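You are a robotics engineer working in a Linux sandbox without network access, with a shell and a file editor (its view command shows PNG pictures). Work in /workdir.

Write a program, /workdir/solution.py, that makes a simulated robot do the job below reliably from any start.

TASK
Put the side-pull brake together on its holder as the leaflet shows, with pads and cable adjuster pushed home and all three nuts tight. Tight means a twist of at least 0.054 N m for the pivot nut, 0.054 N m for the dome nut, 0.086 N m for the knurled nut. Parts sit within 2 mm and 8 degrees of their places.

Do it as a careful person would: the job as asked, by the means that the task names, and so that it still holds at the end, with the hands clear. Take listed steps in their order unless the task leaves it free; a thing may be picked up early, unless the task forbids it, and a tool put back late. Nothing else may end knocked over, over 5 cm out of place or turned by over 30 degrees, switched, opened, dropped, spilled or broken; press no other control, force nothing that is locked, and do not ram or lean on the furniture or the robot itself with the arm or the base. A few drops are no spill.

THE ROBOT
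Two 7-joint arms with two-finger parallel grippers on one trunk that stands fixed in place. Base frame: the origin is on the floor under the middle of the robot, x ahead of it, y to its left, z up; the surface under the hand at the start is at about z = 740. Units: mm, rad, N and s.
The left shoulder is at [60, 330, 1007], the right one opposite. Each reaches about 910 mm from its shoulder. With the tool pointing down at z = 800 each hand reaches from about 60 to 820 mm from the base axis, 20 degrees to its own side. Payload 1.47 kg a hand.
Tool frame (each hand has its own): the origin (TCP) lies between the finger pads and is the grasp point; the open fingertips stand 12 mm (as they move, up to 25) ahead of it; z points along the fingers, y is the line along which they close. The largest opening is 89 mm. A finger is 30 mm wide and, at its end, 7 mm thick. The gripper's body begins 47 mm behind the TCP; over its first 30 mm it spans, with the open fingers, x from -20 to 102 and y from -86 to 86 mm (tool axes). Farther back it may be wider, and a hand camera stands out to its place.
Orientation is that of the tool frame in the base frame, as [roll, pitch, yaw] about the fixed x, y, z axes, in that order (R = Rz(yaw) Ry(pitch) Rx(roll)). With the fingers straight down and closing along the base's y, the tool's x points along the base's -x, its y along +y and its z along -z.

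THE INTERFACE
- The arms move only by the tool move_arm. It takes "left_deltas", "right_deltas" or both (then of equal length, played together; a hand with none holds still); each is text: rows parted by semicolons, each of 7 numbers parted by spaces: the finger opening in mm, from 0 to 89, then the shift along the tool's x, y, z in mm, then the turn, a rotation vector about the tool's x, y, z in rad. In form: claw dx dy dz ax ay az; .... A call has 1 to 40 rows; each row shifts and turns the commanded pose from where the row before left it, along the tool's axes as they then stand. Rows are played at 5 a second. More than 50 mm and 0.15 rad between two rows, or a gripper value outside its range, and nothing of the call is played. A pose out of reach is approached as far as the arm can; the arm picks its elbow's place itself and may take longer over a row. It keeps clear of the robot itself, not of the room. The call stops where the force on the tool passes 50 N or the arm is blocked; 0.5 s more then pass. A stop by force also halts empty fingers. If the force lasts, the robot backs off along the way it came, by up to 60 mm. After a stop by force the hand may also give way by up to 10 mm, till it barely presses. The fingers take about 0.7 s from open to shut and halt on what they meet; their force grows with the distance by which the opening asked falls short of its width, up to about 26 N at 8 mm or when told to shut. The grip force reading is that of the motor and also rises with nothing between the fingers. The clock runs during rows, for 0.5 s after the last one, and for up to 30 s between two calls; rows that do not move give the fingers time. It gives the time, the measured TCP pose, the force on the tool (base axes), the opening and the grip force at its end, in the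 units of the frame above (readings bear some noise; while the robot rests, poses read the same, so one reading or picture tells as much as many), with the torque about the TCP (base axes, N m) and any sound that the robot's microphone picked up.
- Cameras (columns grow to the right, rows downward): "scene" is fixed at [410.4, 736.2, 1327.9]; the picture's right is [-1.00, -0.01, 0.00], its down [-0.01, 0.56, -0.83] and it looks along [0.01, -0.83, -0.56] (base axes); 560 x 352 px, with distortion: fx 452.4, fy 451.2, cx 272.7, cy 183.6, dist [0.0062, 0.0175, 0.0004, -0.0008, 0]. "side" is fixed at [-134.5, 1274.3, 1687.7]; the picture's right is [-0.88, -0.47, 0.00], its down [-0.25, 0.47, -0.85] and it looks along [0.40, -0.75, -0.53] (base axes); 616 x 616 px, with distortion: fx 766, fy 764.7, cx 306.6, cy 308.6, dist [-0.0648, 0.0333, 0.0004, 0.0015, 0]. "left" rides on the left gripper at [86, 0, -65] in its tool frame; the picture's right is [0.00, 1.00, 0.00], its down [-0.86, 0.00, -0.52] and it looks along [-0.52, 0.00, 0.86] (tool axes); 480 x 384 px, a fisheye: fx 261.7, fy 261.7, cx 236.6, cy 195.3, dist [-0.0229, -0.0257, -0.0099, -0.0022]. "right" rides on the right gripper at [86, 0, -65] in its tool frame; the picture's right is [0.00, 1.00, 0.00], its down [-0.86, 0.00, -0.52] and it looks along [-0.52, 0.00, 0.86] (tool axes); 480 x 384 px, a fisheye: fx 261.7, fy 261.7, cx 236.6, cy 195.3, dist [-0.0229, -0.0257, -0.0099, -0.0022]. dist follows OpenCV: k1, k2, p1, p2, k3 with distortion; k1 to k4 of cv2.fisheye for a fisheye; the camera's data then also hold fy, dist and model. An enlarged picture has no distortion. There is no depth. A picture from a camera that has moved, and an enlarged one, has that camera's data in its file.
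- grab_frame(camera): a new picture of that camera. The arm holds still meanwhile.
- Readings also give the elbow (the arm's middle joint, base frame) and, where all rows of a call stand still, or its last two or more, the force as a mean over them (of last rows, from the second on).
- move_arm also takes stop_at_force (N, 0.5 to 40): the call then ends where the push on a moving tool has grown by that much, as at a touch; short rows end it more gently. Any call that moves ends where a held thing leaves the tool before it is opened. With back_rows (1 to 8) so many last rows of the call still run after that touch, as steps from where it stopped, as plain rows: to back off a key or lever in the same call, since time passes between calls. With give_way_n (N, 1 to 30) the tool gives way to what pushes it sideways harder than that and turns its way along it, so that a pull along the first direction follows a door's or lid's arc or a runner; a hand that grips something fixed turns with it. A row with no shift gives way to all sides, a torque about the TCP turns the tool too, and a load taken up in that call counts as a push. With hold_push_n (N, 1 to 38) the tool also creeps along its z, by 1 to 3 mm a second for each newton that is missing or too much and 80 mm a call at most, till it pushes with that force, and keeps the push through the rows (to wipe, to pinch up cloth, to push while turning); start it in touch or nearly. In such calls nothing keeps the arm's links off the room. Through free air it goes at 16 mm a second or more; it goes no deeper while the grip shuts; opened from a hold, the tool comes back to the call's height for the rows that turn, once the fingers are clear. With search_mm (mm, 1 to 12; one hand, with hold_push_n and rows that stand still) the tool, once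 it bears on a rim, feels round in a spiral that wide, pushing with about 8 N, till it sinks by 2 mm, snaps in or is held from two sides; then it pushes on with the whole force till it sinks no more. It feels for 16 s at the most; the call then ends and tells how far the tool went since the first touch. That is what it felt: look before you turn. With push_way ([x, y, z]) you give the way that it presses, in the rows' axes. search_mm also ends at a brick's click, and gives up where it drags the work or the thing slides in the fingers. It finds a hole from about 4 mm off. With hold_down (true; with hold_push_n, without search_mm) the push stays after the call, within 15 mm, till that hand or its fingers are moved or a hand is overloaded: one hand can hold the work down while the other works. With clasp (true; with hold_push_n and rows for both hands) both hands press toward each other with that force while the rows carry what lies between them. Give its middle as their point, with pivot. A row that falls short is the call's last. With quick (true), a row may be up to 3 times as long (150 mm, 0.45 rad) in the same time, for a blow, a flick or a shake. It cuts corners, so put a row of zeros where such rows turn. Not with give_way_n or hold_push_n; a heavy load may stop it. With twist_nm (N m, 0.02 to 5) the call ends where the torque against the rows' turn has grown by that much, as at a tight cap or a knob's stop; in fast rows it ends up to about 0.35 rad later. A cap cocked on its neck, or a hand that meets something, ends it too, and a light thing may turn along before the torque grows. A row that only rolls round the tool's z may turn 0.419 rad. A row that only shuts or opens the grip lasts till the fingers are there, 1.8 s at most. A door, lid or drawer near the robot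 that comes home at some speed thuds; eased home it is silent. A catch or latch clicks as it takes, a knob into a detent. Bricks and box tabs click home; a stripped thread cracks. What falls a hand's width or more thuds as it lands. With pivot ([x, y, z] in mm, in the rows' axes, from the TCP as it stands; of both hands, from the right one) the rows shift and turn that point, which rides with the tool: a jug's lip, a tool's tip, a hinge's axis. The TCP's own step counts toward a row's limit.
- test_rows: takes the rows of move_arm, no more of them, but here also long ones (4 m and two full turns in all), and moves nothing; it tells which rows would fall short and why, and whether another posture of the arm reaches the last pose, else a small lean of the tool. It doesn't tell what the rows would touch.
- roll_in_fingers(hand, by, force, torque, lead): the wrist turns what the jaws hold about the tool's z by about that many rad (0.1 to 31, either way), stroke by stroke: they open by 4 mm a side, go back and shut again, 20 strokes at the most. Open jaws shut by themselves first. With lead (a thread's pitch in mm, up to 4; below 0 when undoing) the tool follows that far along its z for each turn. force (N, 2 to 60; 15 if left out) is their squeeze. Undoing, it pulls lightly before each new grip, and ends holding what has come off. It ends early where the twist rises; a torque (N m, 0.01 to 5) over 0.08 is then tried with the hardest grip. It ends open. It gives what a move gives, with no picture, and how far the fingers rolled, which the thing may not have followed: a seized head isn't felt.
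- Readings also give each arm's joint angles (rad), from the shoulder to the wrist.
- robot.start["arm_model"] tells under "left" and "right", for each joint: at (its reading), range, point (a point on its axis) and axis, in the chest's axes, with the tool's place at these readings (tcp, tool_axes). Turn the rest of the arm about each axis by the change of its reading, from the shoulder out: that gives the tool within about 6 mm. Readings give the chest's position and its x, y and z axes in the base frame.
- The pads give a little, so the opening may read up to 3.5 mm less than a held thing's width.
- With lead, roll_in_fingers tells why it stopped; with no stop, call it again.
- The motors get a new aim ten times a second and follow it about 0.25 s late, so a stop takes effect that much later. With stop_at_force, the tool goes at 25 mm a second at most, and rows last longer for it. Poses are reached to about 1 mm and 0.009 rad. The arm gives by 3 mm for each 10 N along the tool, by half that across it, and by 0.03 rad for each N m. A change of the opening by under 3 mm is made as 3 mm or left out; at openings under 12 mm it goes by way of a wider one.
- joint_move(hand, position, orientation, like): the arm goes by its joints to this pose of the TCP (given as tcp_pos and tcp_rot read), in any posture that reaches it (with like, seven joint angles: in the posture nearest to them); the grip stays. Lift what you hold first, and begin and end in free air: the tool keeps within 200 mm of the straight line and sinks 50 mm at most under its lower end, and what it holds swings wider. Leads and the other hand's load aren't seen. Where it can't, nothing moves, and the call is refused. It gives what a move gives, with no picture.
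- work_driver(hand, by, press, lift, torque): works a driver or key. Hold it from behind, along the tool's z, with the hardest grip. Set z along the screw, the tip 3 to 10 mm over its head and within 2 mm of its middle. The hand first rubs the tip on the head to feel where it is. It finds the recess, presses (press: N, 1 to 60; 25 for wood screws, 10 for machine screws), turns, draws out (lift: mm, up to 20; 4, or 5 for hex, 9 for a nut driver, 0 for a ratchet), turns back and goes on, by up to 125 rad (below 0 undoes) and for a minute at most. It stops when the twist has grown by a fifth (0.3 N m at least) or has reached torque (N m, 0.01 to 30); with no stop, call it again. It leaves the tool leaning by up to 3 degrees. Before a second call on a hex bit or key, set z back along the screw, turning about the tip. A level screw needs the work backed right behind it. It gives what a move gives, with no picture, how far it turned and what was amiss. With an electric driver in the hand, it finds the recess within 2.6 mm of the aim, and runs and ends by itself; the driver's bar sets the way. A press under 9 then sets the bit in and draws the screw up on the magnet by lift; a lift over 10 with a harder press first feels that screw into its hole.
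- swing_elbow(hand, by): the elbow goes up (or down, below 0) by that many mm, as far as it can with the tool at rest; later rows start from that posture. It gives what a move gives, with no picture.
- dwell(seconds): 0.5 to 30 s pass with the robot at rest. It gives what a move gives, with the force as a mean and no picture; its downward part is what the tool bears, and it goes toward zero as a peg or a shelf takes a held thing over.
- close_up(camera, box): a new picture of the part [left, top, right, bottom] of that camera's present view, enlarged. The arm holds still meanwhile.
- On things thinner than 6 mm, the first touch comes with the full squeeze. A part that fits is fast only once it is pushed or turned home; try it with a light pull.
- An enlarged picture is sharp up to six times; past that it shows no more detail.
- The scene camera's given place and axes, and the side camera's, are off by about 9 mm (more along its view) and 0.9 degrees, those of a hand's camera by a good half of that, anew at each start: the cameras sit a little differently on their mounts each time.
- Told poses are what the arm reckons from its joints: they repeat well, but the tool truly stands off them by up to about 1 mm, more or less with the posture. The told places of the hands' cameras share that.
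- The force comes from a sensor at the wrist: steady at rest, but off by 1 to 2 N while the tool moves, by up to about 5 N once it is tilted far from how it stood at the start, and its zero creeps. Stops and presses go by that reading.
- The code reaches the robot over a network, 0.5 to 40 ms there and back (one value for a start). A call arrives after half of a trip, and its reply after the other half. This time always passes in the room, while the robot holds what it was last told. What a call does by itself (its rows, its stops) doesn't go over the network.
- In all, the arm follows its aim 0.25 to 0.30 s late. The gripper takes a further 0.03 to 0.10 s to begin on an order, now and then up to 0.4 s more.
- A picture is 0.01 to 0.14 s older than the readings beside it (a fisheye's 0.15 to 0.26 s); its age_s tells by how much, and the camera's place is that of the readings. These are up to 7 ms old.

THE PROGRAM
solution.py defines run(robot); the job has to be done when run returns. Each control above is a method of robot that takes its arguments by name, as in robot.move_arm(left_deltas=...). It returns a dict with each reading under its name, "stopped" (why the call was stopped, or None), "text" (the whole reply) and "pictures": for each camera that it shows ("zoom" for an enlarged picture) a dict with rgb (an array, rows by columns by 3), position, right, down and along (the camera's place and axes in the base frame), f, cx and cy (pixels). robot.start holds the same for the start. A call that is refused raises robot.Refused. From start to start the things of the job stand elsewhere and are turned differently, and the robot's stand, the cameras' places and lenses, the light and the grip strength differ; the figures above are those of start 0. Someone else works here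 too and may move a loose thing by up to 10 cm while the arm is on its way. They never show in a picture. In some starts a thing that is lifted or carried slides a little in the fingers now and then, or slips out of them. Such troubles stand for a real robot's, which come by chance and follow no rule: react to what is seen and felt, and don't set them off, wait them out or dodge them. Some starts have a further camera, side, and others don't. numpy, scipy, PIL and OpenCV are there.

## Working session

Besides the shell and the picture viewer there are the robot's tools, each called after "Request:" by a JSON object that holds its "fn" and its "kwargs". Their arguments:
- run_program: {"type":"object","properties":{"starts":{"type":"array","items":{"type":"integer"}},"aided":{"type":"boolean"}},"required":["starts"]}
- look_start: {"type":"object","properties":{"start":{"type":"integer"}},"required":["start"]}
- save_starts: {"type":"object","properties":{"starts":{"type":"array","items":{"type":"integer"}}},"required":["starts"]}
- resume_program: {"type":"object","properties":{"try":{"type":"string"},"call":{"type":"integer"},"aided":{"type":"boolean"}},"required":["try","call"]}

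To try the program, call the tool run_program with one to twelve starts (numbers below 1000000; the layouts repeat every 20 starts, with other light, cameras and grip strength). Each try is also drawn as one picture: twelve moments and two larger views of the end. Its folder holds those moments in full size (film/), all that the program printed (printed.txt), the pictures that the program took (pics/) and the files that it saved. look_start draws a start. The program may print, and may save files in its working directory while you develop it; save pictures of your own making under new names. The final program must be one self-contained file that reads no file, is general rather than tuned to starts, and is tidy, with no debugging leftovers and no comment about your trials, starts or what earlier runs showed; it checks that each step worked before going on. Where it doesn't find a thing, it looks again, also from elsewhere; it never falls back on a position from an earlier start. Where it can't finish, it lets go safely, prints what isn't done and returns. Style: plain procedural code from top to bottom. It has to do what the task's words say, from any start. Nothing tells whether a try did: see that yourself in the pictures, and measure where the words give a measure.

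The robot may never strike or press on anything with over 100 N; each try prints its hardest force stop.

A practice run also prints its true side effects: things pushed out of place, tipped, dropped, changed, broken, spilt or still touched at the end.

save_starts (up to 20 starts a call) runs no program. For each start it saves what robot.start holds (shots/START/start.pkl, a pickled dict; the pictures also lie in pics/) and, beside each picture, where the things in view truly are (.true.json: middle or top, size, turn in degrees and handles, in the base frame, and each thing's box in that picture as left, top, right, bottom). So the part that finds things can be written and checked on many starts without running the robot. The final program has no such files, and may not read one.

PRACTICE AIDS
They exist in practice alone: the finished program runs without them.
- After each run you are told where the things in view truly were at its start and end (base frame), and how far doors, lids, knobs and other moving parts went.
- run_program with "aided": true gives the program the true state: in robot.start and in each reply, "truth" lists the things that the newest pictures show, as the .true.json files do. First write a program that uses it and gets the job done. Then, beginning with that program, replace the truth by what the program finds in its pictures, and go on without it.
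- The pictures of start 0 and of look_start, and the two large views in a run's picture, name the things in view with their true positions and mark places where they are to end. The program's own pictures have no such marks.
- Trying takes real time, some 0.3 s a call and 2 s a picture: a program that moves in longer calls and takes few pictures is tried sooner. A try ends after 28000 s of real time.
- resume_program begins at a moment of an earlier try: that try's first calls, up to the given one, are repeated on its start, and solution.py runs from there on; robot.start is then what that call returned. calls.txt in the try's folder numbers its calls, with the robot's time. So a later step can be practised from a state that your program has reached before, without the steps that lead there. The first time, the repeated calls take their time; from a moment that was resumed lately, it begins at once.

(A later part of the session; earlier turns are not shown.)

```bash
cd /workdir; awk '$1>=960 && $1<=1062' runs/045_start311/log.txt | cut -c1-420 | grep -v "^.... stroke" | head -60; cat devhooks.py; sed -n 28,56p src/h_work.py
```

```text
963 stroke False 19.3 0.8 [-0.4  0.1  3. ] -0.02 10.1 
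974 stroke False 22.9 0.2 [0.1 0.4 0. ] -0.07 10.5 
980 stroke True 27.1 0 [ 0.  -0.2  0.3] 0.0 10.5 stopped in row 4 (left hand): the torque grew by the amount asked; the
982   wrench [0.   0.15 0.11 0.15] 0.114 10.7
982 TIGHT dome nut 0.15 turns 4.36 0
986 seat dome nut 0.66 [ 0.35  0.05 -0.24] [ 0.   0.  -0.1] 91
986 DONE dome nut
986 REAL 2909 cpu 109
986 no plan fitting_plans 0 0
986 PLAN turning_plans red arm's pad left 10.2 21 [ 0.  25.8 32.5] yaws 0.33 2.62 leans [31. 60.] z 0.0 unreachable 0
996 hover red arm's pad 0.58 [0.3 0.6 0. ] 92
1003 reached False [-0.09  0.08 -0.36] [-0.5  0.   0.3]
1004 closed 12.4 13 26.2 [-0.5  0.   0.1]
1015 WOUND left [2.623, -0.508, -1.758, 2.875, -2.585, 1.117, 2.552] [328.  29. 796.]
1022 unwound left [0.145, -0.696, -0.494, 2.473, -0.319, 1.314, -2.304] 
1025 unwound left [0.55, 0.01, -0.051, 1.932, 0.003, 1.201, -1.642] 
1036 put down True [ 0.5 -0.9  1.2] [-0.2 -0.2  0.5]
1048 SHORT left from [294.  48. 889.] 2.62 to [351.  15. 884.] 0.0 at [329.  28. 888.] 1.02 lean 23 31 j0 [0.836, 0.171, 0.618, 3.033, 0.941, -1.15, -0.038] [99.0, 241.0, 1288.1] j [2.913, -1.155, -1.368, 2.365, 1.607, -1.445, -3.061] [329.0, 339.9, 1135.0] 
1048 SHORT left from [329.  28. 888.] 1.02 to [351.  15. 884.] 0.0 at [329.  29. 887.] 1.02 lean 23 14 j0 [2.913, -1.155, -1.368, 2.365, 1.607, -1.445, -3.061] [329.0, 339.9, 1135.0] j [2.913, -1.175, -1.367, 2.368, 1.595, -1.461, -3.06] [330.9, 340.0, 1129.9] 
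1049 SHORT left from [329.  29. 887.] 1.02 to [351.  15. 884.] 0.0 at [329.  29. 887.] 1.02 lean 23 14 j0 [2.913, -1.175, -1.367, 2.368, 1.595, -1.461, -3.06] [330.9, 340.0, 1129.9] j [2.911, -1.175, -1.365, 2.374, 1.595, -1.459, -3.056] [331.1, 341.1, 1130.1] 
1050 SHORT left from [329.  29. 887.] 1.02 to [351.  15. 884.] 0.0 at [329.  30. 886.] 1.02 lean 22 14 j0 [2.911, -1.175, -1.365, 2.374, 1.595, -1.459, -3.056] [331.1, 341.1, 1130.1] j [2.911, -1.176, -1.367, 2.365, 1.602, -1.461, -3.067] [330.9, 341.0, 1129.0] 
1051 SHORT left from [329.  30. 886.] 1.02 to [351.  15. 884.] 0.0 at [329.  30. 886.] 1.02 lean 22 14 j0 [2.911, -1.176, -1.367, 2.365, 1.602, -1.461, -3.067] [330.9, 341.0, 1129.0] j [2.911, -1.176, -1.367, 2.365, 1.602, -1.461, -3.067] [330.9, 341.0, 1129.0] 
1051 WOUND left [2.911, -1.176, -1.367, 2.365, 1.602, -1.461, -3.067] [329.  30. 886.]
1052 SHORT left from [329.  30. 886.] 1.02 to [ 330.  470. 1000.] 1.0 at [330.  32. 894.] 1.03 lean 22 16 j0 [2.911, -1.176, -1.367, 2.365, 1.602, -1.461, -3.067] [330.9, 341.0, 1129.0] j [2.943, -1.306, -1.319, 2.358, 1.552, -1.6, -3.063] [344.1, 335.1, 1097.2] 
1052 SHORT left from [330.  32. 894.] 1.03 to [ 330.  470. 1000.] 1.0 at [327.  38. 902.] 1.04 lean 22 15 j0 [2.943, -1.306, -1.319, 2.358, 1.552, -1.6, -3.063] [344.1, 335.1, 1097.2] j [2.937, -1.337, -1.281, 2.368, 1.557, -1.649, -3.056] [346.0, 338.0, 1090.0] 
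1053 SHORT left from [327.  38. 902.] 1.04 to [ 330.  470. 1000.] 1.0 at [328.  41. 904.] 1.04 lean 22 15 j0 [2.937, -1.337, -1.281, 2.368, 1.557, -1.649, -3.056] [346.0, 338.0, 1090.0] j [2.932, -1.335, -1.274, 2.365, 1.571, -1.653, -3.065] [345.9, 338.9, 1090.1] 
1054 SHORT left from [328.  41. 904.] 1.04 to [ 330.  470. 1000.] 1.0 at [327.  44. 906.] 1.04 lean 22 14 j0 [2.932, -1.335, -1.274, 2.365, 1.571, -1.653, -3.065] [345.9, 338.9, 1090.1] j [2.922, -1.335, -1.264, 2.375, 1.58, -1.655, -3.065] [345.0, 342.1, 1091.0] 
1054 SHORT left from [327.  44. 906.] 1.04 to [ 330.  470. 1000.] 1.0 at [326.  46. 907.] 1.04 lean 22 14 j0 [2.922, -1.335, -1.264, 2.375, 1.58, -1.655, -3.065] [345.0, 342.1, 1091.0] j [2.916, -1.333, -1.26, 2.379, 1.583, -1.656, -3.065] [345.1, 344.0, 1090.9] 
1054 TROUBLE the arm fell short
1054 TROUBLE while getting clear the holder was not found
1054 TROUBLE while getting clear the holder was not found
1054 TROUBLE while getting clear the holder was not found
1054 REAL 3047 cpu 111
1061 WOUND left [3.06, -1.237, -1.587, 1.567, 2.142, -1.511, -1.438] [380.  24. 880.]
1062 SHORT left from [380.  24. 880.] 3.38 to [ 330.  470. 1000.] 1.0 at [382.  26. 911.] 3.39 lean 14 23 j0 [3.06, -1.237, -1.587, 1.567, 2.142, -1.511, -1.438] [340.9, 299.9, 1102.0] j [3.061, -1.129, -1.623, 1.524, 2.248, -1.501, -1.48] [329.1, 299.0, 1130.1] 


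# ======== development hooks
import pickle as _pk, glob, os as _os, time as _time, traceback as _tb
np.set_printoptions(precision=2,suppress=True,linewidth=250,legacy='1.25')
_LOG=open('log.txt','w'); _N=[0]; _T0=_time.time(); _META=open('views.pk','wb')
LIMIT=[1900,6000]
def note(*w): print('%.0f'%world.reply['clock'],*w,file=_LOG,flush=True)
def snd(): return [l for l in world.reply['text'].split('\n') if not l.startswith(('left','right','clock','chest'))] or ''
_picture=picture
def picture(hand,window):
    if world.reply['clock']>LIMIT[0] or _time.time()-_T0>LIMIT[1]: raise SystemError('watchdog')
    v=_picture(hand,window)
    k={a:b for a,b in v.items() if a!='rgb'}
    k.update(mount=hand.mount,hand=hand.name,board=hand.board,site=hand.site,clock=world.reply['clock'],held=hand.held,holder=world.holder.pose,poses=[(p.pose,p.fitted) for p in world.parts])
    k['n']=v['n']=_N[0]; _N[0]+=1
    _pk.dump(k,_META); _META.flush(); return v
def save_state(tag):
    M=[(p,p.model) for p in world.parts+[world.holder]]
    for p,_ in M: p.model=None
    _pk.dump(dict(hands=world.hands,parts=world.parts,busy=world.busy,holder=world.holder,leaflet=world.leaflet),open('state_%s_%.1f.pkl'%(tag,world.reply['clock']),'wb'))
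    for p,m in M: p.model=m
    note('REAL',round(_time.time()-_T0),'cpu',round(_time.process_time()))
def load_state(robot,f):
    d=_pk.load(open(glob.glob(f)[0],'rb')); world.robot=robot; world.reply=robot.start
    world.hands,world.parts,world.busy,world.holder=d['hands'],d['parts'],d['busy'],d['holder']
    world.leaflet=d.get('leaflet')
    for p in world.parts+[world.holder]: p.model=MODELS[p.kind]
_add_part=add_part
def add_part(part):
    save_state('%02d'%world.parts.index(part) if False else '%02d'%[p is part for p in world.parts].index(True))
    return _add_part(part)
_move=move
def move(hand,*g,**k):
    _move(hand,*g,**k)
    if snd(): note('SOUND',snd())
_run=run
def run(robot):
    try: _run(robot)
    except BaseException:
        note('EXC',_tb.format_exc()); raise
    finally: save_state('end')
_play=play
def play(hand,frames,openings=None,**o):
    a0=hand.aim; j0=read(hand,'joint angles'); e0=read(hand,'elbow') if hand.name+'_elbow' in world.reply else None
    r=_play(hand,frames,openings,**o)
    if r=='the arm fell short':
        note('SHORT',hand.name,'from',a0[:3,3].round(),round(yaw_of(hand,a0),2),'to',frames[-1][:3,3].round(),round(yaw_of(hand,frames[-1]),2),'at',tool(hand)[:3,3].round(),round(yaw_of(hand,tool(hand)),2),'lean',round(lean_of(tool(hand))),len(frames),'j0',j0,e0,'j',read(hand,'joint angles'),read(hand,'elbow'),snd())
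    return r
    travel(hand, hand.site @ pose @ plan.grip @ shift(z=-HOVER), plan.opening)
    part.pose, part.last = None, centre(model, pose)
    view = look(hand, apply(hand.site, part.last), model["radius"] + 12)
    spread = (2, 2, 1, 0.02, 0.02, 0.03) if part.kind in ARMS else (2, 2, 1e-3, 1e-5, 1e-5, 0.04)
    if not on_its_way(part, pose):
        pose, score = judge(hand, part, pose, [view], spread, (22, 15, 10, 6, 4, 3))
        note("hover", part.name, round(score, 2), (centre(model, pose) - part.last).round(1), view["n"])
        if score < 0.38:
            raise Trouble(f"the {part.name} is not where it was")
    goal = hand.site @ pose @ plan.grip
    flat = part.kind in WASHERS and abs(apply(pose @ plan.grip, (0, 0, tip(plan.gap)))[2] - floor_at(part.last)) < 0.6
    move(hand, goal @ shift(z=-20))
    if not approach(hand, goal @ shift(z=-5), 3, 5):
        approach(hand, goal @ shift(z=2 * flat), 1, 3)
    miss = inv(goal) @ tool(hand)
    note("reached", flat, miss[:3, 3].round(2), force(hand))
    if miss[2, 3] < -2:
        raise Trouble(f"the fingers could not get round the {part.name}")
    if flat:
        miss[2, 3] = 0
        play(hand, [hand.aim @ shift(z=0.8)] * 2)
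    set_fingers(hand, 0)
    note("closed", width(hand), plan.gap, read(hand, "grasp_force"), force(hand))
    check_grip(plan, part)
    hand.cargo, hand.held, hand.source = part, inv(plan.grip @ shift(miss[0, 3], 0, miss[2, 3])), pose


def lift(plan, part):
    hand, zero = plan.hand, force(plan.hand)
```

```bash
cd /workdir; grep -E "TIGHT" runs/045_*/log.txt | cut -c1-120; awk '$1>=1250' runs/045_start301/log.txt | cut -c1-200 | tail -120
```

```text
runs/045_start301/log.txt:540 TIGHT pivot nut 0.13 turns 6.02 0.8
runs/045_start301/log.txt:725 TIGHT dome nut 0.11 turns 4.85 0
runs/045_start301/log.txt:1534 TIGHT knurled nut 0.12 turns 0.4 1.0
runs/045_start302/log.txt:605 TIGHT pivot nut 0.12 turns 0.28 0.7
runs/045_start302/log.txt:711 TIGHT dome nut 0.12 turns 4.03 0.4
runs/045_start302/log.txt:1379 TIGHT knurled nut 0.1 turns 8.18 0
runs/045_start305/log.txt:540 TIGHT pivot nut 0.12 turns 6.01 1.4
runs/045_start305/log.txt:670 TIGHT dome nut 0.1 turns 4.38 0
runs/045_start305/log.txt:1147 TIGHT knurled nut 0.1 turns 7.0 0
runs/045_start308/log.txt:588 TIGHT pivot nut 0.14 turns 6.02 0.8
runs/045_start308/log.txt:710 TIGHT dome nut 0.1 turns 4.18 0.9
runs/045_start308/log.txt:1164 TIGHT knurled nut 0.1 turns 6.79 0
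runs/045_start309/log.txt:556 TIGHT pivot nut 0.13 turns 6.85 0.7
runs/045_start309/log.txt:655 TIGHT dome nut 0.12 turns 4.03 0.3
runs/045_start309/log.txt:1036 TIGHT knurled nut 0.11 turns 6.28 0
runs/045_start310/log.txt:646 TIGHT pivot nut 0.19 turns 6.02 0.9
runs/045_start310/log.txt:765 TIGHT dome nut 0.11 turns 4.18 0
runs/045_start310/log.txt:1279 TIGHT knurled nut 0.1 turns 6.88 0
runs/045_start311/log.txt:863 TIGHT pivot nut 0.13 turns 0.96 0.5
runs/045_start311/log.txt:982 TIGHT dome nut 0.15 turns 4.36 0
runs/045_start312/log.txt:616 TIGHT pivot nut 0.16 turns 6.02 0
runs/045_start312/log.txt:734 TIGHT dome nut 0.12 turns 4.03 0.7
runs/045_start312/log.txt:1216 TIGHT knurled nut 0.1 turns 6.8 0
runs/045_start315/log.txt:601 TIGHT pivot nut 0.12 turns 6.02 1.5
runs/045_start315/log.txt:744 TIGHT dome nut 0.1 turns 4.88 0
runs/045_start315/log.txt:1391 TIGHT knurled nut 0.09 turns 8.29 0
runs/045_start316/log.txt:615 TIGHT pivot nut 0.19 turns 6.02 0.5
runs/045_start316/log.txt:754 TIGHT dome nut 0.13 turns 5.34 0
runs/045_start316/log.txt:1136 TIGHT knurled nut 0.12 turns 6.16 0
runs/045_start317/log.txt:558 TIGHT pivot nut 0.16 turns 6.02 1.3
runs/045_start317/log.txt:661 TIGHT dome nut 0.17 turns 4.03 0.4
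runs/045_start317/log.txt:1053 TIGHT knurled nut 0.11 turns 6.56 0
runs/045_start318/log.txt:591 TIGHT pivot nut 0.17 turns 6.04 1.3
runs/045_start318/log.txt:715 TIGHT dome nut 0.15 turns 4.06 0
runs/045_start318/log.txt:1086 TIGHT knurled nut 0.12 turns 6.29 0
1251   wrench [0.01 0.03 0.06 0.09 0.08 0.03 0.07 0.06 0.07 0.09 0.07 0.09 0.09 0.08 0.06] 0.172 16.0
1254 stroke False 46.4 0 [0.2 0.  0.3] 0.02 16.0 
1267   wrench [0.02 0.04 0.05 0.07 0.07 0.07 0.06 0.04 0.05 0.07 0.09 0.09 0.09 0.05 0.09] 0.172 16.0
1270 stroke False 47.1 0 [ 0.2 -0.2  0.1] 0.01 16.0 
1283   wrench [0.01 0.04 0.03 0.06 0.08 0.07 0.06 0.07 0.07 0.07 0.07 0.08 0.09 0.07 0.07] 0.172 16.0
1286 stroke False 47.8 0 [0.  0.4 0. ] 0.0 16.0 
1299   wrench [0.   0.01 0.02 0.05 0.06 0.06 0.06 0.05 0.07 0.03 0.06 0.07 0.08 0.08 0.05] 0.172 16.0
1302 stroke False 48.5 0 [ 0.7 -0.3  0.4] 0.02 16.0 
1315   wrench [0.02 0.02 0.02 0.05 0.05 0.01 0.06 0.04 0.04 0.05 0.05 0.05 0.07 0.06 0.07] 0.172 16.0
1318 stroke False 49.2 0 [0.  0.4 0.5] -0.03 16.0 
1323   wrench [-0.03  0.02  0.01  0.04  0.03  0.03] 0.172 16.0
1327 stroke False 49.7 0 [-0.1 -0.3 -0.1] 0.06 16.0 
1329   wrench [0.06 0.06 0.03] 0.172 16.0
1332 stroke False 51.0 0 [-0.2  0.1  0.4] 0.0 16.0 
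1345   wrench [0.   0.03 0.01 0.04 0.06 0.05 0.05 0.07 0.04 0.07 0.05 0.08 0.08 0.1  0.07] 0.172 16.0
1348 stroke False 51.7 0 [-0.3 -0.9 -0.1] 0.03 16.0 
1353   wrench [ 0.03  0.01  0.01 -0.01  0.01  0.04] 0.172 16.0
1356 stroke False 52.2 0 [ 0.  -0.3  0.3] 0.04 16.0 
1361 stroke False 53.3 0 [0.5 2.1 0.1] 0.04 16.0 
1366 stroke False 54.5 0 [ 0.  -0.2  0.2] 0.06 16.0 
1368   wrench [0.06 0.07 0.06] 0.172 16.0
1371 stroke False 55.8 0 [-0.2  0.3  0.3] -0.03 16.0 
1384   wrench [-0.03  0.06  0.02  0.01  0.04  0.04  0.06  0.05  0.05  0.05  0.06  0.06  0.06  0.08  0.08] 0.172 16.0
1387 stroke False 56.5 0 [-0.2 -0.4  0.3] 0.01 16.0 
1392   wrench [0.01 0.03 0.02 0.02 0.03 0.04] 0.172 16.0
1395 stroke False 57.0 0 [-0.5  0.7 -0.2] 0.02 16.0 
1400 stroke False 58.1 0 [ 0.3  1.7 -0.3] 0.06 16.0 
1402   wrench [0.06 0.05 0.06] 0.172 16.0
1405 stroke False 59.4 0 [0.  0.1 0.1] 0.0 16.0 
1418   wrench [0.   0.   0.03 0.02 0.04 0.08 0.06 0.06 0.06 0.04 0.05 0.05 0.07 0.08 0.08] 0.172 16.0
1421 stroke False 60.1 0 [-0.2  0.2 -0.2] 0.03 16.0 
1434   wrench [0.03 0.05 0.02 0.03 0.05 0.08 0.04 0.05 0.05 0.06 0.05 0.07 0.05 0.08 0.06] 0.172 16.0
1437 stroke False 60.8 0 [1.4 1.1 0. ] 0.02 16.0 
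1441   wrench [0.02 0.02 0.01 0.   0.01 0.03] 0.172 16.0
1445 stroke False 61.3 0 [0.4 0.2 0.2] 0.04 16.0 
1449 stroke False 62.5 0 [0.2 0.2 0.1] 0.01 16.0 
1453 stroke False 63.7 0 [ 0.6  2.  -0.2] 0.04 16.0 
1455   wrench [0.04 0.02 0.04] 0.172 16.0
1458 stroke False 64.9 0 [-0.1  1.   0. ] -0.02 16.0 
1463   wrench [-0.02  0.03 -0.03  0.01  0.02  0.04] 0.172 16.0
1467 stroke False 65.4 0 [-0.4  0.8 -0.2] 0.03 16.0 
1471 stroke False 66.6 0 [0.2 0.2 0. ] 0.04 16.0 
1475 stroke False 67.7 0 [ 0.2  0.  -0.2] 0.02 16.0 
1480 stroke False 68.9 0 [1.1 2.1 0. ] 0.03 16.0 
1482 TROUBLE the knurled nut does not come tight
1491 holder [-0.62  0.08  0.29] 0.67 at [ 0.3 -0.8] -0.9 arms [(-0.7, array([ 0.3, -0.4])), (-0.2, array([-0., -0.]))]
1491 REAL 6473 cpu 83
1492 seat knurled nut 0.75 [0.62 1.06 1.05] [ 0.  -0.   2.2] 85
1492 PLAN fitting_plans knurled nut right 3.4 24 [ 0.   0.  26.8] yaws -0.51 -1.6 leans [0. 0.] z 42.0 unreachable 0
1502 reached False [-0.68 -0.33  0.13] [-0.3  0.5  0.3]
1503 closed 16.0 16 19.7 [-0.9 -1.4  0.3]
1503 range -4.6 -0.1
1505 stroke True 0.0 1.3 [-0.3  2.  -0.1] -0.03 15.6 stopped in row 6 (right hand): the torque grew by the amount asked; th
1518   wrench [-0.03  0.11  0.12  0.08  0.09  0.07  0.06  0.05  0.08  0.06  0.08  0.09  0.09  0.09  0.09] 0.172 16.0
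1521 stroke False 1.8 1.0 [ 1.1  0.7 -0.3] 0.02 16.0 
1534   wrench [0.02 0.04 0.03 0.04 0.06 0.08 0.08 0.1  0.08 0.1  0.06 0.06 0.08 0.12 0.12] 0.172 16.0
1534 TIGHT knurled nut 0.12 turns 0.4 1.0
1538 seat knurled nut 0.84 [-0.31  0.46  0.62] [-0.1 -0.2  1.8] 87
1538 DONE knurled nut
1544 holder [-0.57  0.32  0.34] 0.69 at [-0.3 -0.5] -0.9 arms [(-1.0, array([ 0.2, -0.3])), (-0.2, array([-0., -0.]))]
1544 seat cable adjuster 0.66 [ 2.54 -0.17  0.  ] [-0.   0.4 -0.2] 88
1544 brake [-0.53  0.12]
1544 REAL 6739 cpu 84
1544 PLAN fitting_plans cable adjuster right 6.4 21 [17.2  0.  22.1] yaws -3.16 -3.16 leans [0. 0.] z 44.8 unreachable 0
1555 reached False [ 0.14 -0.04 -0.62] [-0.4  0.3  0.3]
1556 closed 13.3 13 19.5 [-0.2  0.3  0.3]
1558 advance 0.08 [0.4 0.4 1.6]
1567 holder [0.18 0.14 0.26] 0.69 at [-0.1 -0.3] -0.9 arms [(-1.0, array([ 0.2, -0.3])), (0.0, array([-0. , -0.1]))]
1579   pinch 0 24.8 [-0.2  0.4 -0.5] [0.2 0.3 1.6]
1580   pinch 0 24.8 [-0.2  0.4 -0.5] [0.2 0.2 1.6]
1581   pinch 38 38.1 [-0.1  0.3  0.5] [-0.4  0.4  0.3]
1582 seat cable adjuster 0.69 [ 0.65 -0.51  0.41] [-0.   1.6  0.6] 91
1582 DONE cable adjuster
1586 holder [ 0.1  -0.21  0.27] 0.69 at [ 0.  -0.5] -0.9 arms [(-1.0, array([ 0.2, -0.3])), (-0.7, array([-0.1, -0.1]))]
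1586 seat cable adjuster 0.68 [-0.31 -0.22 -0.04] [-0.   0.5  0.2] 92
1586 brake [-0.6   0.53]
1590 REAL 6846 cpu 86
```

```bash
cd /workdir; ls runs/045_start301 | head -40; cat runs/045_start301/printed.txt
```

```text
calls.txt
film
film.png
log.txt
pics
printed.txt
solution.py
state_00_148.0.pkl
state_01_192.5.pkl
state_02_229.3.pkl
state_03_268.6.pkl
state_04_306.9.pkl
state_05_345.5.pkl
state_06_387.2.pkl
state_07_420.6.pkl
state_08_554.9.pkl
state_09_729.0.pkl
state_10_781.8.pkl
state_11_1543.9.pkl
state_11_837.1.pkl
state_12_893.4.pkl
state_13_1490.7.pkl
state_13_928.8.pkl
state_end_1589.7.pkl
views.pk
```

```bash
cd /workdir; awk '$1>=920 && $1<=1252' runs/045_start301/log.txt | cut -c1-200 | tail -80; grep -n "refused" -B8 runs/045_start302/log.txt | cut -c1-220;  grep -n "refused" -B8 runs/045_start311/log.txt | cut -c1-220
```

```text
922 advance 0.21 [-0.4  0.6  0.5]
922 entry [-0.01  0.02  6.79] [-0.4  0.6  0.5]
925 advance 1.01 [-0.5  0.3  2.2]
929 seat cable washer 0.7 [-0.06 -0.2  -0.55] [ 0.2 -0.1 -0. ] 81
929 DONE cable washer
929 REAL 3608 cpu 78
934 PLAN fitting_plans knurled nut right 2.6 24 [ 0.   0.  26.8] yaws -0.23 -1.56 leans [0. 0.] z 42.0 unreachable 0
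937 hover knurled nut 0.79 [ 1.4 -0.1  0. ] 82
944 reached False [ 0.02 -0.07 -0.05] [-0.2  0.   0.4]
945 closed 16.0 16 20.5 [-0.3  0.   0.4]
952 held knurled nut [ 0.1   0.05 -0.  ] [-0. -0. -0.] 0.85 83
952 holder [ 0.64 -0.86  0.41] 0.58 at [ 0.9 -0.9] -0.3 arms [(0.8, array([ 0.3, -0.4])), (0.0, array([-0.1, -0. ]))]
954 above [-0.27  0.23 -3.54]
957 advance 0.54 [0.2 0.4 2.1]
957 entry [0.24 0.04 3.36] [0.2 0.4 2.1]
957 range -4.6 -0.1
960 stroke False 0.0 5.5 [-1.   1.7  2.2] 0.01 16.0 
969 stroke False 3.0 5.0 [0.1 0.8 0.2] -0.01 16.0 
973 stroke False 7.5 4.3 [-0.2  2.7  1. ] -0.02 16.0 
978 stroke True 8.7 4.1 [-0.4  0.5  0.6] -0.02 16.0 stopped in row 5 (right hand): the torque grew by the amount asked; th
983   wrench [-0.02 -0.    0.01 -0.   -0.   -0.02] 0.172 16.0
987 stroke False 9.9 3.9 [0.  0.  0.2] -0.01 16.0 
991 stroke False 11.1 3.7 [-0.5  2.3  0.2] -0.02 16.0 
996 stroke False 12.3 3.5 [-0.7  2.3  0. ] -0.03 16.0 
999 stroke False 13.4 3.4 [0.5 0.8 0. ] 0.01 16.0 
1004 stroke True 14.6 3.2 [-0.7 -0.1  1.5] -0.01 16.0 stopped in row 5 (right hand): the torque grew by the amount asked; th
1008   wrench [-0.01 -0.01  0.01  0.01 -0.02 -0.01] 0.172 16.0
1012 stroke False 15.5 3.0 [ 0.1 -0.1  0.3] 0.0 16.0 
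1016 stroke False 16.7 2.8 [0.1 1.9 0.3] 0.0 16.0 
1021 stroke False 17.9 2.7 [-0.5  2.   0.1] -0.02 16.0 
1025 stroke False 19.1 2.5 [-0.1  1.6  0.1] -0.01 15.6 
1029 stroke False 20.3 2.3 [-0.5  1.5  2.6] 0.01 16.0 
1033 stroke False 21.4 2.1 [0.  2.3 0.2] 0.02 16.0 
1037 stroke False 22.6 1.9 [0.3 2.  0.4] 0.01 16.0 
1042 stroke False 23.7 1.7 [0.6 0.7 0.6] 0.02 16.0 
1046 stroke False 24.9 1.5 [ 0.1  2.4 -0.1] 0.01 16.0 
1050 stroke False 26.1 1.4 [-0.2 -0.2  0.3] -0.01 16.0 
1054 stroke False 27.3 1.2 [-0.4  2.3  0.3] -0.01 16.0 
1058 stroke False 28.5 1.0 [-0.2  2.2  0. ] -0.01 16.0 
1062 stroke False 29.7 0.8 [0.2 2.1 0.1] 0.0 16.0 
1067 stroke False 30.8 0.6 [-0.4  1.5  0.4] -0.02 16.0 
1071 stroke False 32.0 0.4 [0.2 2.8 0.3] 0.0 16.0 
1076 stroke False 33.2 0.2 [ 0.3 -0.2  0.4] 0.0 16.0 
1080 stroke False 34.3 0.0 [-0.1  0.5  0.1] -0.01 16.0 
1084 stroke True 35.5 0 [0.3 1.3 0.3] 0.02 16.0 stopped in row 4 (right hand): the torque grew by the amount asked; th
1088   wrench [0.02 0.01 0.01 0.   0.   0.  ] 0.172 16.0
1092 stroke False 36.0 0 [0.4 0.3 0.1] 0.01 16.0 
1096 stroke True 37.2 0 [-0.6  0.   0.5] -0.06 16.0 stopped in row 5 (right hand): the torque grew by the amount asked; th
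1098   wrench [-0.06  0.03  0.03] 0.172 16.0
1103 stroke False 38.5 0 [0.3 2.2 0.2] 0.07 16.0 
1105   wrench [0.07 0.02 0.02] 0.172 16.0
1109 stroke True 39.8 0 [-0.5  0.7  0.6] -0.05 15.6 stopped in row 4 (right hand): the torque grew by the amount asked; th
1122   wrench [-0.05  0.08  0.04  0.03  0.03  0.05  0.02  0.02  0.04  0.04  0.05  0.02  0.04  0.04  0.03] 0.172 16.0
1125 stroke False 40.8 0 [-0.2  0.3  0.1] -0.01 16.0 
1138   wrench [-0.01  0.05  0.06  0.02  0.06  0.06  0.06  0.05  0.08  0.06  0.03  0.06  0.05  0.01  0.03] 0.172 15.6
1141 stroke False 41.5 0 [ 0.4 -0.2  0.2] 0.01 16.0 
1154   wrench [0.01 0.06 0.05 0.04 0.04 0.03 0.03 0.05 0.06 0.05 0.04 0.04 0.04 0.01 0.02] 0.172 16.0
1157 stroke False 42.2 0 [0.5 0.1 1. ] 0.01 15.6 
1170   wrench [0.01 0.05 0.03 0.04 0.04 0.05 0.04 0.05 0.07 0.05 0.07 0.04 0.05 0.03 0.02] 0.172 16.0
1173 stroke False 42.9 0 [ 0.7 -0.7  0.9] 0.02 15.6 
1186   wrench [0.02 0.04 0.06 0.05 0.06 0.04 0.05 0.05 0.05 0.04 0.07 0.05 0.07 0.03 0.04] 0.172 16.0
1189 stroke False 43.6 0 [-0.8 -1.3  0.1] 0.01 15.6 
1202   wrench [0.01 0.03 0.05 0.02 0.04 0.03 0.04 0.03 0.05 0.04 0.04 0.04 0.05 0.04 0.01] 0.172 16.0
1206 stroke False 44.3 0 [ 0.  -0.1  0.5] -0.03 15.6 
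1219   wrench [-0.03  0.03  0.04  0.03  0.05  0.03  0.04  0.04  0.04  0.03  0.07  0.05  0.06  0.04 -0.02] 0.172 16.0
1222 stroke False 45.0 0 [0.1 0.2 0. ] -0.03 16.0 
1235   wrench [-0.03  0.02  0.03  0.05  0.04  0.04  0.04  0.03  0.04  0.05  0.05  0.03  0.05  0.05  0.03] 0.172 16.0
1238 stroke False 45.7 0 [0.1 0.  0. ] 0.01 16.0 
1251   wrench [0.01 0.03 0.06 0.09 0.08 0.03 0.07 0.06 0.07 0.09 0.07 0.09 0.09 0.08 0.06] 0.172 16.0
143-498 stroke False 17.7 2.3 [ 0.3 -0.1  0. ] 0.0 10.0 
144-509 stroke False 21.9 1.7 [ 0.   0.2 -0.2] 0.0 10.0 
145-515 stroke True 26.1 1.0 [ 0.1 -0.4 -0.1] -0.02 10.0 stopped in row 5 (left hand): the torque grew by the amount asked; the
146-520   wrench [-0.02  0.    0.   -0.01  0.    0.  ] 0.114 10.0
147-528 stroke False 26.6 0.9 [-2.3 -1.5  0.4] 0.0 10.0 
148-540 stroke False 30.3 0.3 [ 0.5 -1.1 -0.2] -0.01 10.0 
149-548 stroke True 34.5 0 [-0.1 -0.3  0.1] -0.02 5.6 stopped in row 17 (left hand): the torque grew by the amount asked; th
150-562   wrench [-0.02  0.03  0.05  0.06  0.05  0.03  0.03  0.03  0.02  0.05  0.06  0.07  0.06  0.04  0.02] 0.114 5.6
151:562 TROUBLE a move was refused: row 2 steps farther than a row can; nothing moved
206-754 stroke False 2.5 7.0 [ 0.3 -1.1  0. ] 0.0 10.1 
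207-762 stroke False 6.7 6.3 [-0.5 -0.9  2.4] 0.0 10.1 
208-769 stroke False 10.9 5.6 [ 0.8 -1.2  0.1] 0.0 10.1 
209-777 stroke False 15.1 5.0 [ 0.9 -1.3  0. ] 0.01 10.1 
210-784 stroke False 19.3 4.3 [ 0.7 -1.8 -0.1] 0.01 10.1 
211-792 stroke False 23.5 3.6 [ 0.7 -1.5 -0.1] 0.01 10.1 
212-800 stroke True 27.7 3.0 [-1.9  0.2 -0.1] -0.02 10.1 stopped in row 13 (right hand): the torque grew by the amount asked; t
213-803   wrench [-0.02  0.01 -0.01  0.  ] 0.114 10.1
214:803 TROUBLE a move was refused: row 2 steps farther than a row can; nothing moved
```

```bash
cd /workdir; for d in runs/044_start207 runs/044_start209; do echo == $d; cut -c1-260 $d/log.txt | tail -70; done; tail -60 runs/044_start207/solution.py
```

```text
== runs/044_start207
760   on tool -161.4 twist 0.15 w 16.0 F 24.7 truth [(15.0, 795.0)]
762   on tool -162.4 twist 0.13 w 16.0 F 25.0 truth [(15.0, 795.0)]
778 ['fingers rolled: 0.209', 'strokes: 2', 'stopped: the twist at the wrist rose to the torque asked for']
778 rolled tool -151.2 twist 0.04 w 24.8 F 0.1 truth [(16.0, 795.0)]
784 ['fingers rolled: 0.593', 'strokes: 1']
784 rolled tool -185.3 twist 0.04 w 24.8 F 0.1 truth [(15.0, 795.0)]
789 regrip tool -162.5 twist 0.05 w 16.0 F 24.6 truth [(15.0, 795.0)]
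790   back tool -160.3 twist -0.03 w 16.0 F 25.4 truth [(16.0, 795.0)]
791   back tool -157.8 twist 0.04 w 16.0 F 25.1 truth [(16.0, 795.0)]
792   back tool -155.6 twist -0.03 w 16.0 F 25.2 truth [(17.0, 795.0)]
793   back tool -153.4 twist -0.01 w 15.6 F 24.7 truth [(17.0, 795.0)]
794   back tool -151.0 twist -0.05 w 15.6 F 25.0 truth [(17.0, 795.0)]
795   back tool -148.7 twist -0.03 w 15.6 F 24.5 truth [(18.0, 795.0)]
796   back tool -146.4 twist -0.06 w 16.0 F 24.7 truth [(18.0, 795.0)]
797   back tool -144.2 twist -0.04 w 16.0 F 25.0 truth [(18.0, 795.0)]
798   back tool -141.9 twist -0.04 w 16.0 F 25.0 truth [(18.0, 795.0)]
799   back tool -139.6 twist -0.05 w 16.0 F 24.4 truth [(19.0, 795.0)]
800   back tool -137.3 twist -0.03 w 16.0 F 24.9 truth [(19.0, 795.0)]
800   back tool -135.0 twist -0.02 w 16.0 F 25.3 truth [(19.0, 795.0)]
802   back tool -132.7 twist -0.05 w 16.0 F 25.0 truth [(19.0, 795.0)]
802   back tool -130.4 twist -0.04 w 16.0 F 25.2 truth [(19.0, 795.0)]
804   back tool -128.1 twist -0.05 w 15.6 F 25.4 truth [(20.0, 795.0)]
804   back tool -125.8 twist -0.06 w 15.6 F 25.1 truth [(20.0, 795.0)]
806   back tool -123.5 twist -0.05 w 15.6 F 24.6 truth [(20.0, 795.0)]
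806   back tool -121.2 twist -0.06 w 16.0 F 25.0 truth [(21.0, 795.0)]
808   back tool -118.9 twist -0.06 w 16.0 F 24.8 truth [(21.0, 795.0)]
808   back tool -116.7 twist -0.05 w 16.0 F 25.4 truth [(21.0, 795.0)]
810   on tool -118.0 twist 0.11 w 16.0 F 24.8 truth [(20.0, 795.0)]
810   on tool -119.4 twist 0.08 w 16.0 F 25.1 truth [(20.0, 795.0)]
812   on tool -120.9 twist 0.11 w 16.0 F 25.0 truth [(20.0, 795.0)]
812   on tool -122.4 twist 0.1 w 16.0 F 24.8 truth [(20.0, 795.0)]
814   on tool -123.8 twist 0.1 w 16.0 F 25.3 truth [(20.0, 795.0)]
814   on tool -125.3 twist 0.11 w 15.6 F 25.4 truth [(19.0, 795.0)]
816   on tool -126.6 twist 0.12 w 15.6 F 24.4 truth [(20.0, 795.0)]
816   on tool -128.1 twist 0.11 w 15.6 F 24.7 truth [(20.0, 795.0)]
818   on tool -129.5 twist 0.11 w 15.6 F 25.1 truth [(20.0, 795.0)]
818   on tool -131.0 twist 0.15 w 16.0 F 24.9 truth [(19.0, 796.0)]
820   on tool -132.4 twist 0.13 w 16.0 F 24.8 truth [(19.0, 796.0)]
820   on tool -133.8 twist 0.14 w 16.0 F 24.7 truth [(20.0, 795.0)]
822   on tool -135.3 twist 0.14 w 16.0 F 25.2 truth [(19.0, 795.0)]
822   on tool -136.7 twist 0.13 w 16.0 F 25.0 truth [(19.0, 795.0)]
824   on tool -138.1 twist 0.12 w 16.0 F 24.8 truth [(19.0, 795.0)]
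824   on tool -139.6 twist 0.12 w 16.0 F 24.7 truth [(19.0, 795.0)]
826   on tool -141.0 twist 0.12 w 16.0 F 24.9 truth [(18.0, 795.0)]
826   on tool -142.3 twist 0.1 w 16.0 F 25.4 truth [(19.0, 795.0)]
827   on tool -143.9 twist 0.13 w 16.0 F 24.6 truth [(18.0, 795.0)]
828   on tool -145.3 twist 0.12 w 16.0 F 24.9 truth [(18.0, 795.0)]
829   on tool -146.7 twist 0.12 w 16.0 F 25.2 truth [(18.0, 795.0)]
830   on tool -148.1 twist 0.08 w 15.6 F 25.2 truth [(18.0, 795.0)]
831   on tool -149.6 twist 0.12 w 15.6 F 25.0 truth [(18.0, 795.0)]
832   on tool -151.0 twist 0.14 w 15.6 F 25.1 truth [(18.0, 795.0)]
833   on tool -152.4 twist 0.15 w 15.6 F 25.1 truth [(17.0, 795.0)]
834   on tool -153.9 twist 0.16 w 15.6 F 24.9 truth [(17.0, 795.0)]
835   on tool -155.3 twist 0.15 w 16.0 F 25.1 truth [(17.0, 795.0)]
836   on tool -156.8 twist 0.14 w 16.0 F 25.4 truth [(17.0, 795.0)]
837   on tool -158.2 twist 0.09 w 16.0 F 25.3 truth [(17.0, 796.0)]
838   on tool -159.6 twist 0.16 w 16.0 F 25.1 truth [(17.0, 796.0)]
839   on tool -161.0 twist 0.13 w 16.0 F 24.7 truth [(16.0, 795.0)]
840   on tool -162.5 twist 0.13 w 16.0 F 24.9 truth [(16.0, 795.0)]
841   on tool -164.0 twist 0.11 w 16.0 F 24.9 truth [(16.0, 795.0)]
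842   on tool -165.4 twist 0.12 w 16.0 F 25.4 truth [(16.0, 795.0)]
843   on tool -166.8 twist 0.11 w 16.0 F 25.0 truth [(16.0, 795.0)]
844   on tool -168.2 twist 0.11 w 16.0 F 25.2 truth [(16.0, 795.0)]
845   on tool -169.6 twist 0.09 w 16.0 F 25.4 truth [(16.0, 795.0)]
846   on tool -171.1 twist 0.09 w 16.0 F 24.6 truth [(16.0, 796.0)]
847   on tool -172.5 twist 0.1 w 15.6 F 25.3 truth [(16.0, 796.0)]
848   on tool -173.9 twist 0.08 w 15.6 F 24.9 truth [(16.0, 795.0)]
852 seat knurled nut 0.85 [-0.22  0.98  0.07] [-0.3 -0.4  1. ] 66
852 DONE knurled nut
857 REAL 2469 cpu 59
== runs/044_start209
633   on tool -230.3 twist 0.1 w 15.9 F 28.2 truth [(-144.0, 795.0)]
634   on tool -231.4 twist 0.1 w 15.9 F 28.1 truth [(-144.0, 795.0)]
650 ['fingers rolled: 0.14', 'strokes: 2', 'stopped: the twist at the wrist rose to the torque asked for']
650 rolled tool -209.5 twist 0.0 w 24.3 F 0.1 truth [(-142.0, 795.0)]
656 ['fingers rolled: 0.593', 'strokes: 1']
656 rolled tool -244.1 twist -0.01 w 24.8 F 0.1 truth [(-143.0, 795.0)]
661 regrip tool -231.4 twist 0.01 w 15.9 F 28.0 truth [(-143.0, 795.0)]
662   back tool -229.2 twist -0.08 w 15.9 F 27.7 truth [(-142.0, 795.0)]
662   back tool -226.9 twist -0.06 w 15.9 F 28.0 truth [(-142.0, 795.0)]
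663   back tool -224.6 twist -0.03 w 15.9 F 28.2 truth [(-143.0, 795.0)]
664   back tool -222.2 twist -0.07 w 15.7 F 28.0 truth [(-142.0, 795.0)]
665   back tool -220.0 twist -0.06 w 15.7 F 27.9 truth [(-143.0, 795.0)]
666   back tool -217.7 twist -0.06 w 15.7 F 27.6 truth [(-142.0, 795.0)]
667   back tool -215.4 twist -0.12 w 15.9 F 27.5 truth [(-142.0, 795.0)]
668   back tool -213.1 twist -0.11 w 15.9 F 27.4 truth [(-141.0, 795.0)]
669   back tool -210.8 twist -0.09 w 15.9 F 28.3 truth [(-142.0, 795.0)]
670   back tool -208.5 twist -0.06 w 15.9 F 28.4 truth [(-141.0, 795.0)]
671   back tool -206.2 twist -0.08 w 15.9 F 28.4 truth [(-141.0, 795.0)]
672   back tool -204.0 twist -0.09 w 15.9 F 27.9 truth [(-141.0, 795.0)]
673   back tool -201.6 twist -0.07 w 15.9 F 27.7 truth [(-141.0, 795.0)]
674   back tool -199.3 twist -0.1 w 15.7 F 28.0 truth [(-140.0, 795.0)]
675   back tool -197.0 twist -0.11 w 15.7 F 27.7 truth [(-140.0, 795.0)]
676   back tool -194.7 twist -0.12 w 15.7 F 28.0 truth [(-139.0, 795.0)]
677   back tool -192.5 twist -0.07 w 15.9 F 28.2 truth [(-139.0, 795.0)]
678   back tool -190.2 twist -0.13 w 15.9 F 27.9 truth [(-138.0, 795.0)]
679   back tool -187.9 twist -0.09 w 15.9 F 27.4 truth [(-138.0, 795.0)]
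680   back tool -185.6 twist -0.12 w 15.9 F 27.7 truth [(-137.0, 795.0)]
681   on tool -187.0 twist 0.03 w 15.9 F 27.5 truth [(-138.0, 795.0)]
682   on tool -188.5 twist 0.05 w 15.9 F 28.0 truth [(-138.0, 795.0)]
683   on tool -189.9 twist 0.05 w 15.9 F 28.3 truth [(-139.0, 795.0)]
684   on tool -191.3 twist 0.05 w 15.9 F 27.6 truth [(-138.0, 795.0)]
684   on tool -192.6 twist 0.06 w 15.7 F 28.0 truth [(-139.0, 795.0)]
685   on tool -194.2 twist 0.07 w 15.7 F 27.4 truth [(-138.0, 795.0)]
686   on tool -195.6 twist 0.05 w 15.7 F 27.5 truth [(-139.0, 795.0)]
687   on tool -197.1 twist 0.06 w 15.7 F 27.2 truth [(-139.0, 795.0)]
688   on tool -198.5 twist 0.08 w 15.7 F 28.2 truth [(-139.0, 795.0)]
689   on tool -199.8 twist 0.07 w 15.9 F 28.5 truth [(-139.0, 795.0)]
690   on tool -201.3 twist 0.07 w 15.9 F 28.3 truth [(-139.0, 795.0)]
691   on tool -202.7 twist 0.08 w 15.9 F 27.5 truth [(-139.0, 795.0)]
692   on tool -204.1 twist 0.07 w 15.9 F 27.9 truth [(-140.0, 795.0)]
693   on tool -205.6 twist 0.08 w 15.9 F 27.7 truth [(-140.0, 795.0)]
694   on tool -207.1 twist 0.07 w 15.9 F 27.3 truth [(-140.0, 795.0)]
695   on tool -208.5 twist 0.07 w 15.9 F 28.4 truth [(-140.0, 795.0)]
696   on tool -209.9 twist 0.08 w 15.9 F 27.7 truth [(-140.0, 795.0)]
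697   on tool -211.3 twist 0.07 w 15.9 F 28.1 truth [(-140.0, 796.0)]
698   on tool -212.8 twist 0.05 w 15.9 F 27.5 truth [(-140.0, 795.0)]
699   on tool -214.3 twist 0.06 w 15.9 F 28.1 truth [(-140.0, 795.0)]
700   on tool -215.7 twist 0.08 w 15.9 F 27.6 truth [(-140.0, 795.0)]
701   on tool -217.1 twist 0.09 w 15.7 F 27.3 truth [(-140.0, 795.0)]
702   on tool -218.5 twist 0.08 w 15.7 F 28.5 truth [(-141.0, 795.0)]
702   on tool -219.9 twist 0.1 w 15.7 F 27.6 truth [(-141.0, 795.0)]
704   on tool -221.4 twist 0.11 w 15.7 F 27.6 truth [(-141.0, 795.0)]
704   on tool -222.8 twist 0.1 w 15.9 F 27.9 truth [(-141.0, 795.0)]
705   on tool -224.2 twist 0.11 w 15.9 F 27.7 truth [(-141.0, 795.0)]
706   on tool -225.7 twist 0.11 w 15.9 F 28.1 truth [(-141.0, 795.0)]
707   on tool -227.1 twist 0.1 w 15.9 F 27.7 truth [(-142.0, 795.0)]
708   on tool -228.6 twist 0.1 w 15.9 F 27.9 truth [(-142.0, 795.0)]
709   on tool -230.0 twist 0.1 w 15.9 F 28.0 truth [(-142.0, 795.0)]
710   on tool -231.4 twist 0.09 w 15.9 F 28.3 truth [(-142.0, 795.0)]
711   on tool -232.9 twist 0.09 w 15.9 F 27.7 truth [(-142.0, 795.0)]
712   on tool -234.3 twist 0.07 w 15.9 F 28.3 truth [(-142.0, 795.0)]
713   on tool -235.7 twist 0.07 w 15.9 F 28.1 truth [(-142.0, 795.0)]
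714   on tool -237.2 twist 0.03 w 15.9 F 27.8 truth [(-141.0, 795.0)]
715   on tool -238.6 twist 0.05 w 15.9 F 27.8 truth [(-142.0, 795.0)]
716   on tool -240.0 twist 0.08 w 15.7 F 27.3 truth [(-141.0, 795.0)]
717   on tool -241.5 twist 0.08 w 15.7 F 27.5 truth [(-141.0, 795.0)]
718   on tool -243.0 twist 0.08 w 15.7 F 27.7 truth [(-142.0, 795.0)]
722 seat knurled nut 0.81 [-0.23 -0.62 -0.76] [-0.4 -0.3 -2.7] 57
722 DONE knurled nut
728 REAL 1883 cpu 50
    world.leaflet=d.get('leaflet')
    for p in world.parts+[world.holder]: p.model=MODELS[p.kind]
_add_part=add_part
def add_part(part):
    save_state('%02d'%world.parts.index(part) if False else '%02d'%[p is part for p in world.parts].index(True))
    return _add_part(part)
_move=move
def move(hand,*g,**k):
    _move(hand,*g,**k)
    if snd(): note('SOUND',snd())
_run=run
def run(robot):
    try: _run(robot)
    except BaseException:
        note('EXC',_tb.format_exc()); raise
    finally: save_state('end')
_play=play
def play(hand,frames,openings=None,**o):
    a0=hand.aim; j0=read(hand,'joint angles'); e0=read(hand,'elbow') if hand.name+'_elbow' in world.reply else None
    r=_play(hand,frames,openings,**o)
    if r=='the arm fell short':
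        note('SHORT',hand.name,'from',a0[:3,3].round(),round(yaw_of(hand,a0),2),'to',frames[-1][:3,3].round(),round(yaw_of(hand,frames[-1]),2),'at',tool(hand)[:3,3].round(),round(yaw_of(hand,tool(hand)),2),'lean',round(lean_of(tool(hand))),len(frames),'j0',j0,e0,'j',read(hand,'joint angles'),read(hand,'elbow'),snd())
    return r
LIMIT[:]=[2200,8000]
def tyaw(hand):
    r=world.robot.grab_frame(camera=hand.name)
    t=r.get('truth'); t=t['things'] if isinstance(t,dict) else t
    return [(x['yaw'],x['centre'][2]) for x in t if 'knurl' in x['name']]
def tr(hand,tag): note(tag,'tool',round(np.degrees(yaw_of(hand,hand.aim)),1),'twist',twist(hand),'w',width(hand),'F',read(hand,'grasp_force'),'truth',tyaw(hand))
_wr=wrench
def wrench(hand,*a):
    tr(hand,' before wrench'); r=_wr(hand,*a); tr(hand,' after wrench'); return r
_sd=screw_down
def screw_down(plan,part,seated,zero):
    _sd(plan,part,seated,zero)
    hand=plan.hand; at=hand.aim[:3,3]; y=yaw_of(hand,hand.aim)
    tr(hand,'END')
    set_fingers(hand,22); tr(hand,'opened')
    for rep in range(2):
        set_fingers(hand,22); move(hand,stance(at,y+0.3)); set_fingers(hand,0); set_fingers(hand,0); tr(hand,'regrip')
        for k in range(1,26):
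            play(hand,[stance(at,y+0.3-0.02*k)]*2); tr(hand,'  on')
    set_fingers(hand,22); move(hand,stance(at+Z*1.5,y+0.3))
    for tq in (0.12,0.2):
        world.reply=world.robot.roll_in_fingers(hand=hand.name,by=0.6,force=60,torque=tq); hand.aim=tool(hand); note(snd()); tr(hand,'rolled')
    set_fingers(hand,22); move(hand,stance(at,y-0.2)); set_fingers(hand,0); set_fingers(hand,0); tr(hand,'regrip')
    for k in range(1,21):
        play(hand,[stance(at,y-0.2+0.04*k)]*2); tr(hand,'  back')
    for k in range(1,41):
        play(hand,[stance(at,y+0.6-0.025*k)]*2); tr(hand,'  on')
def assemble():
    views=[]
    for hand in world.hands:
        if read(hand,'joint angles')[6]>0: unwind(hand)
    for hand in world.hands:
        insist(calibrate, hand, tries=3)
        views += insist(survey, hand)
    find_leaflet(views)
    insist(search, views, world.parts)
    for k in (0,1,2,3,12,13): insist(add_part,world.parts[k])
```

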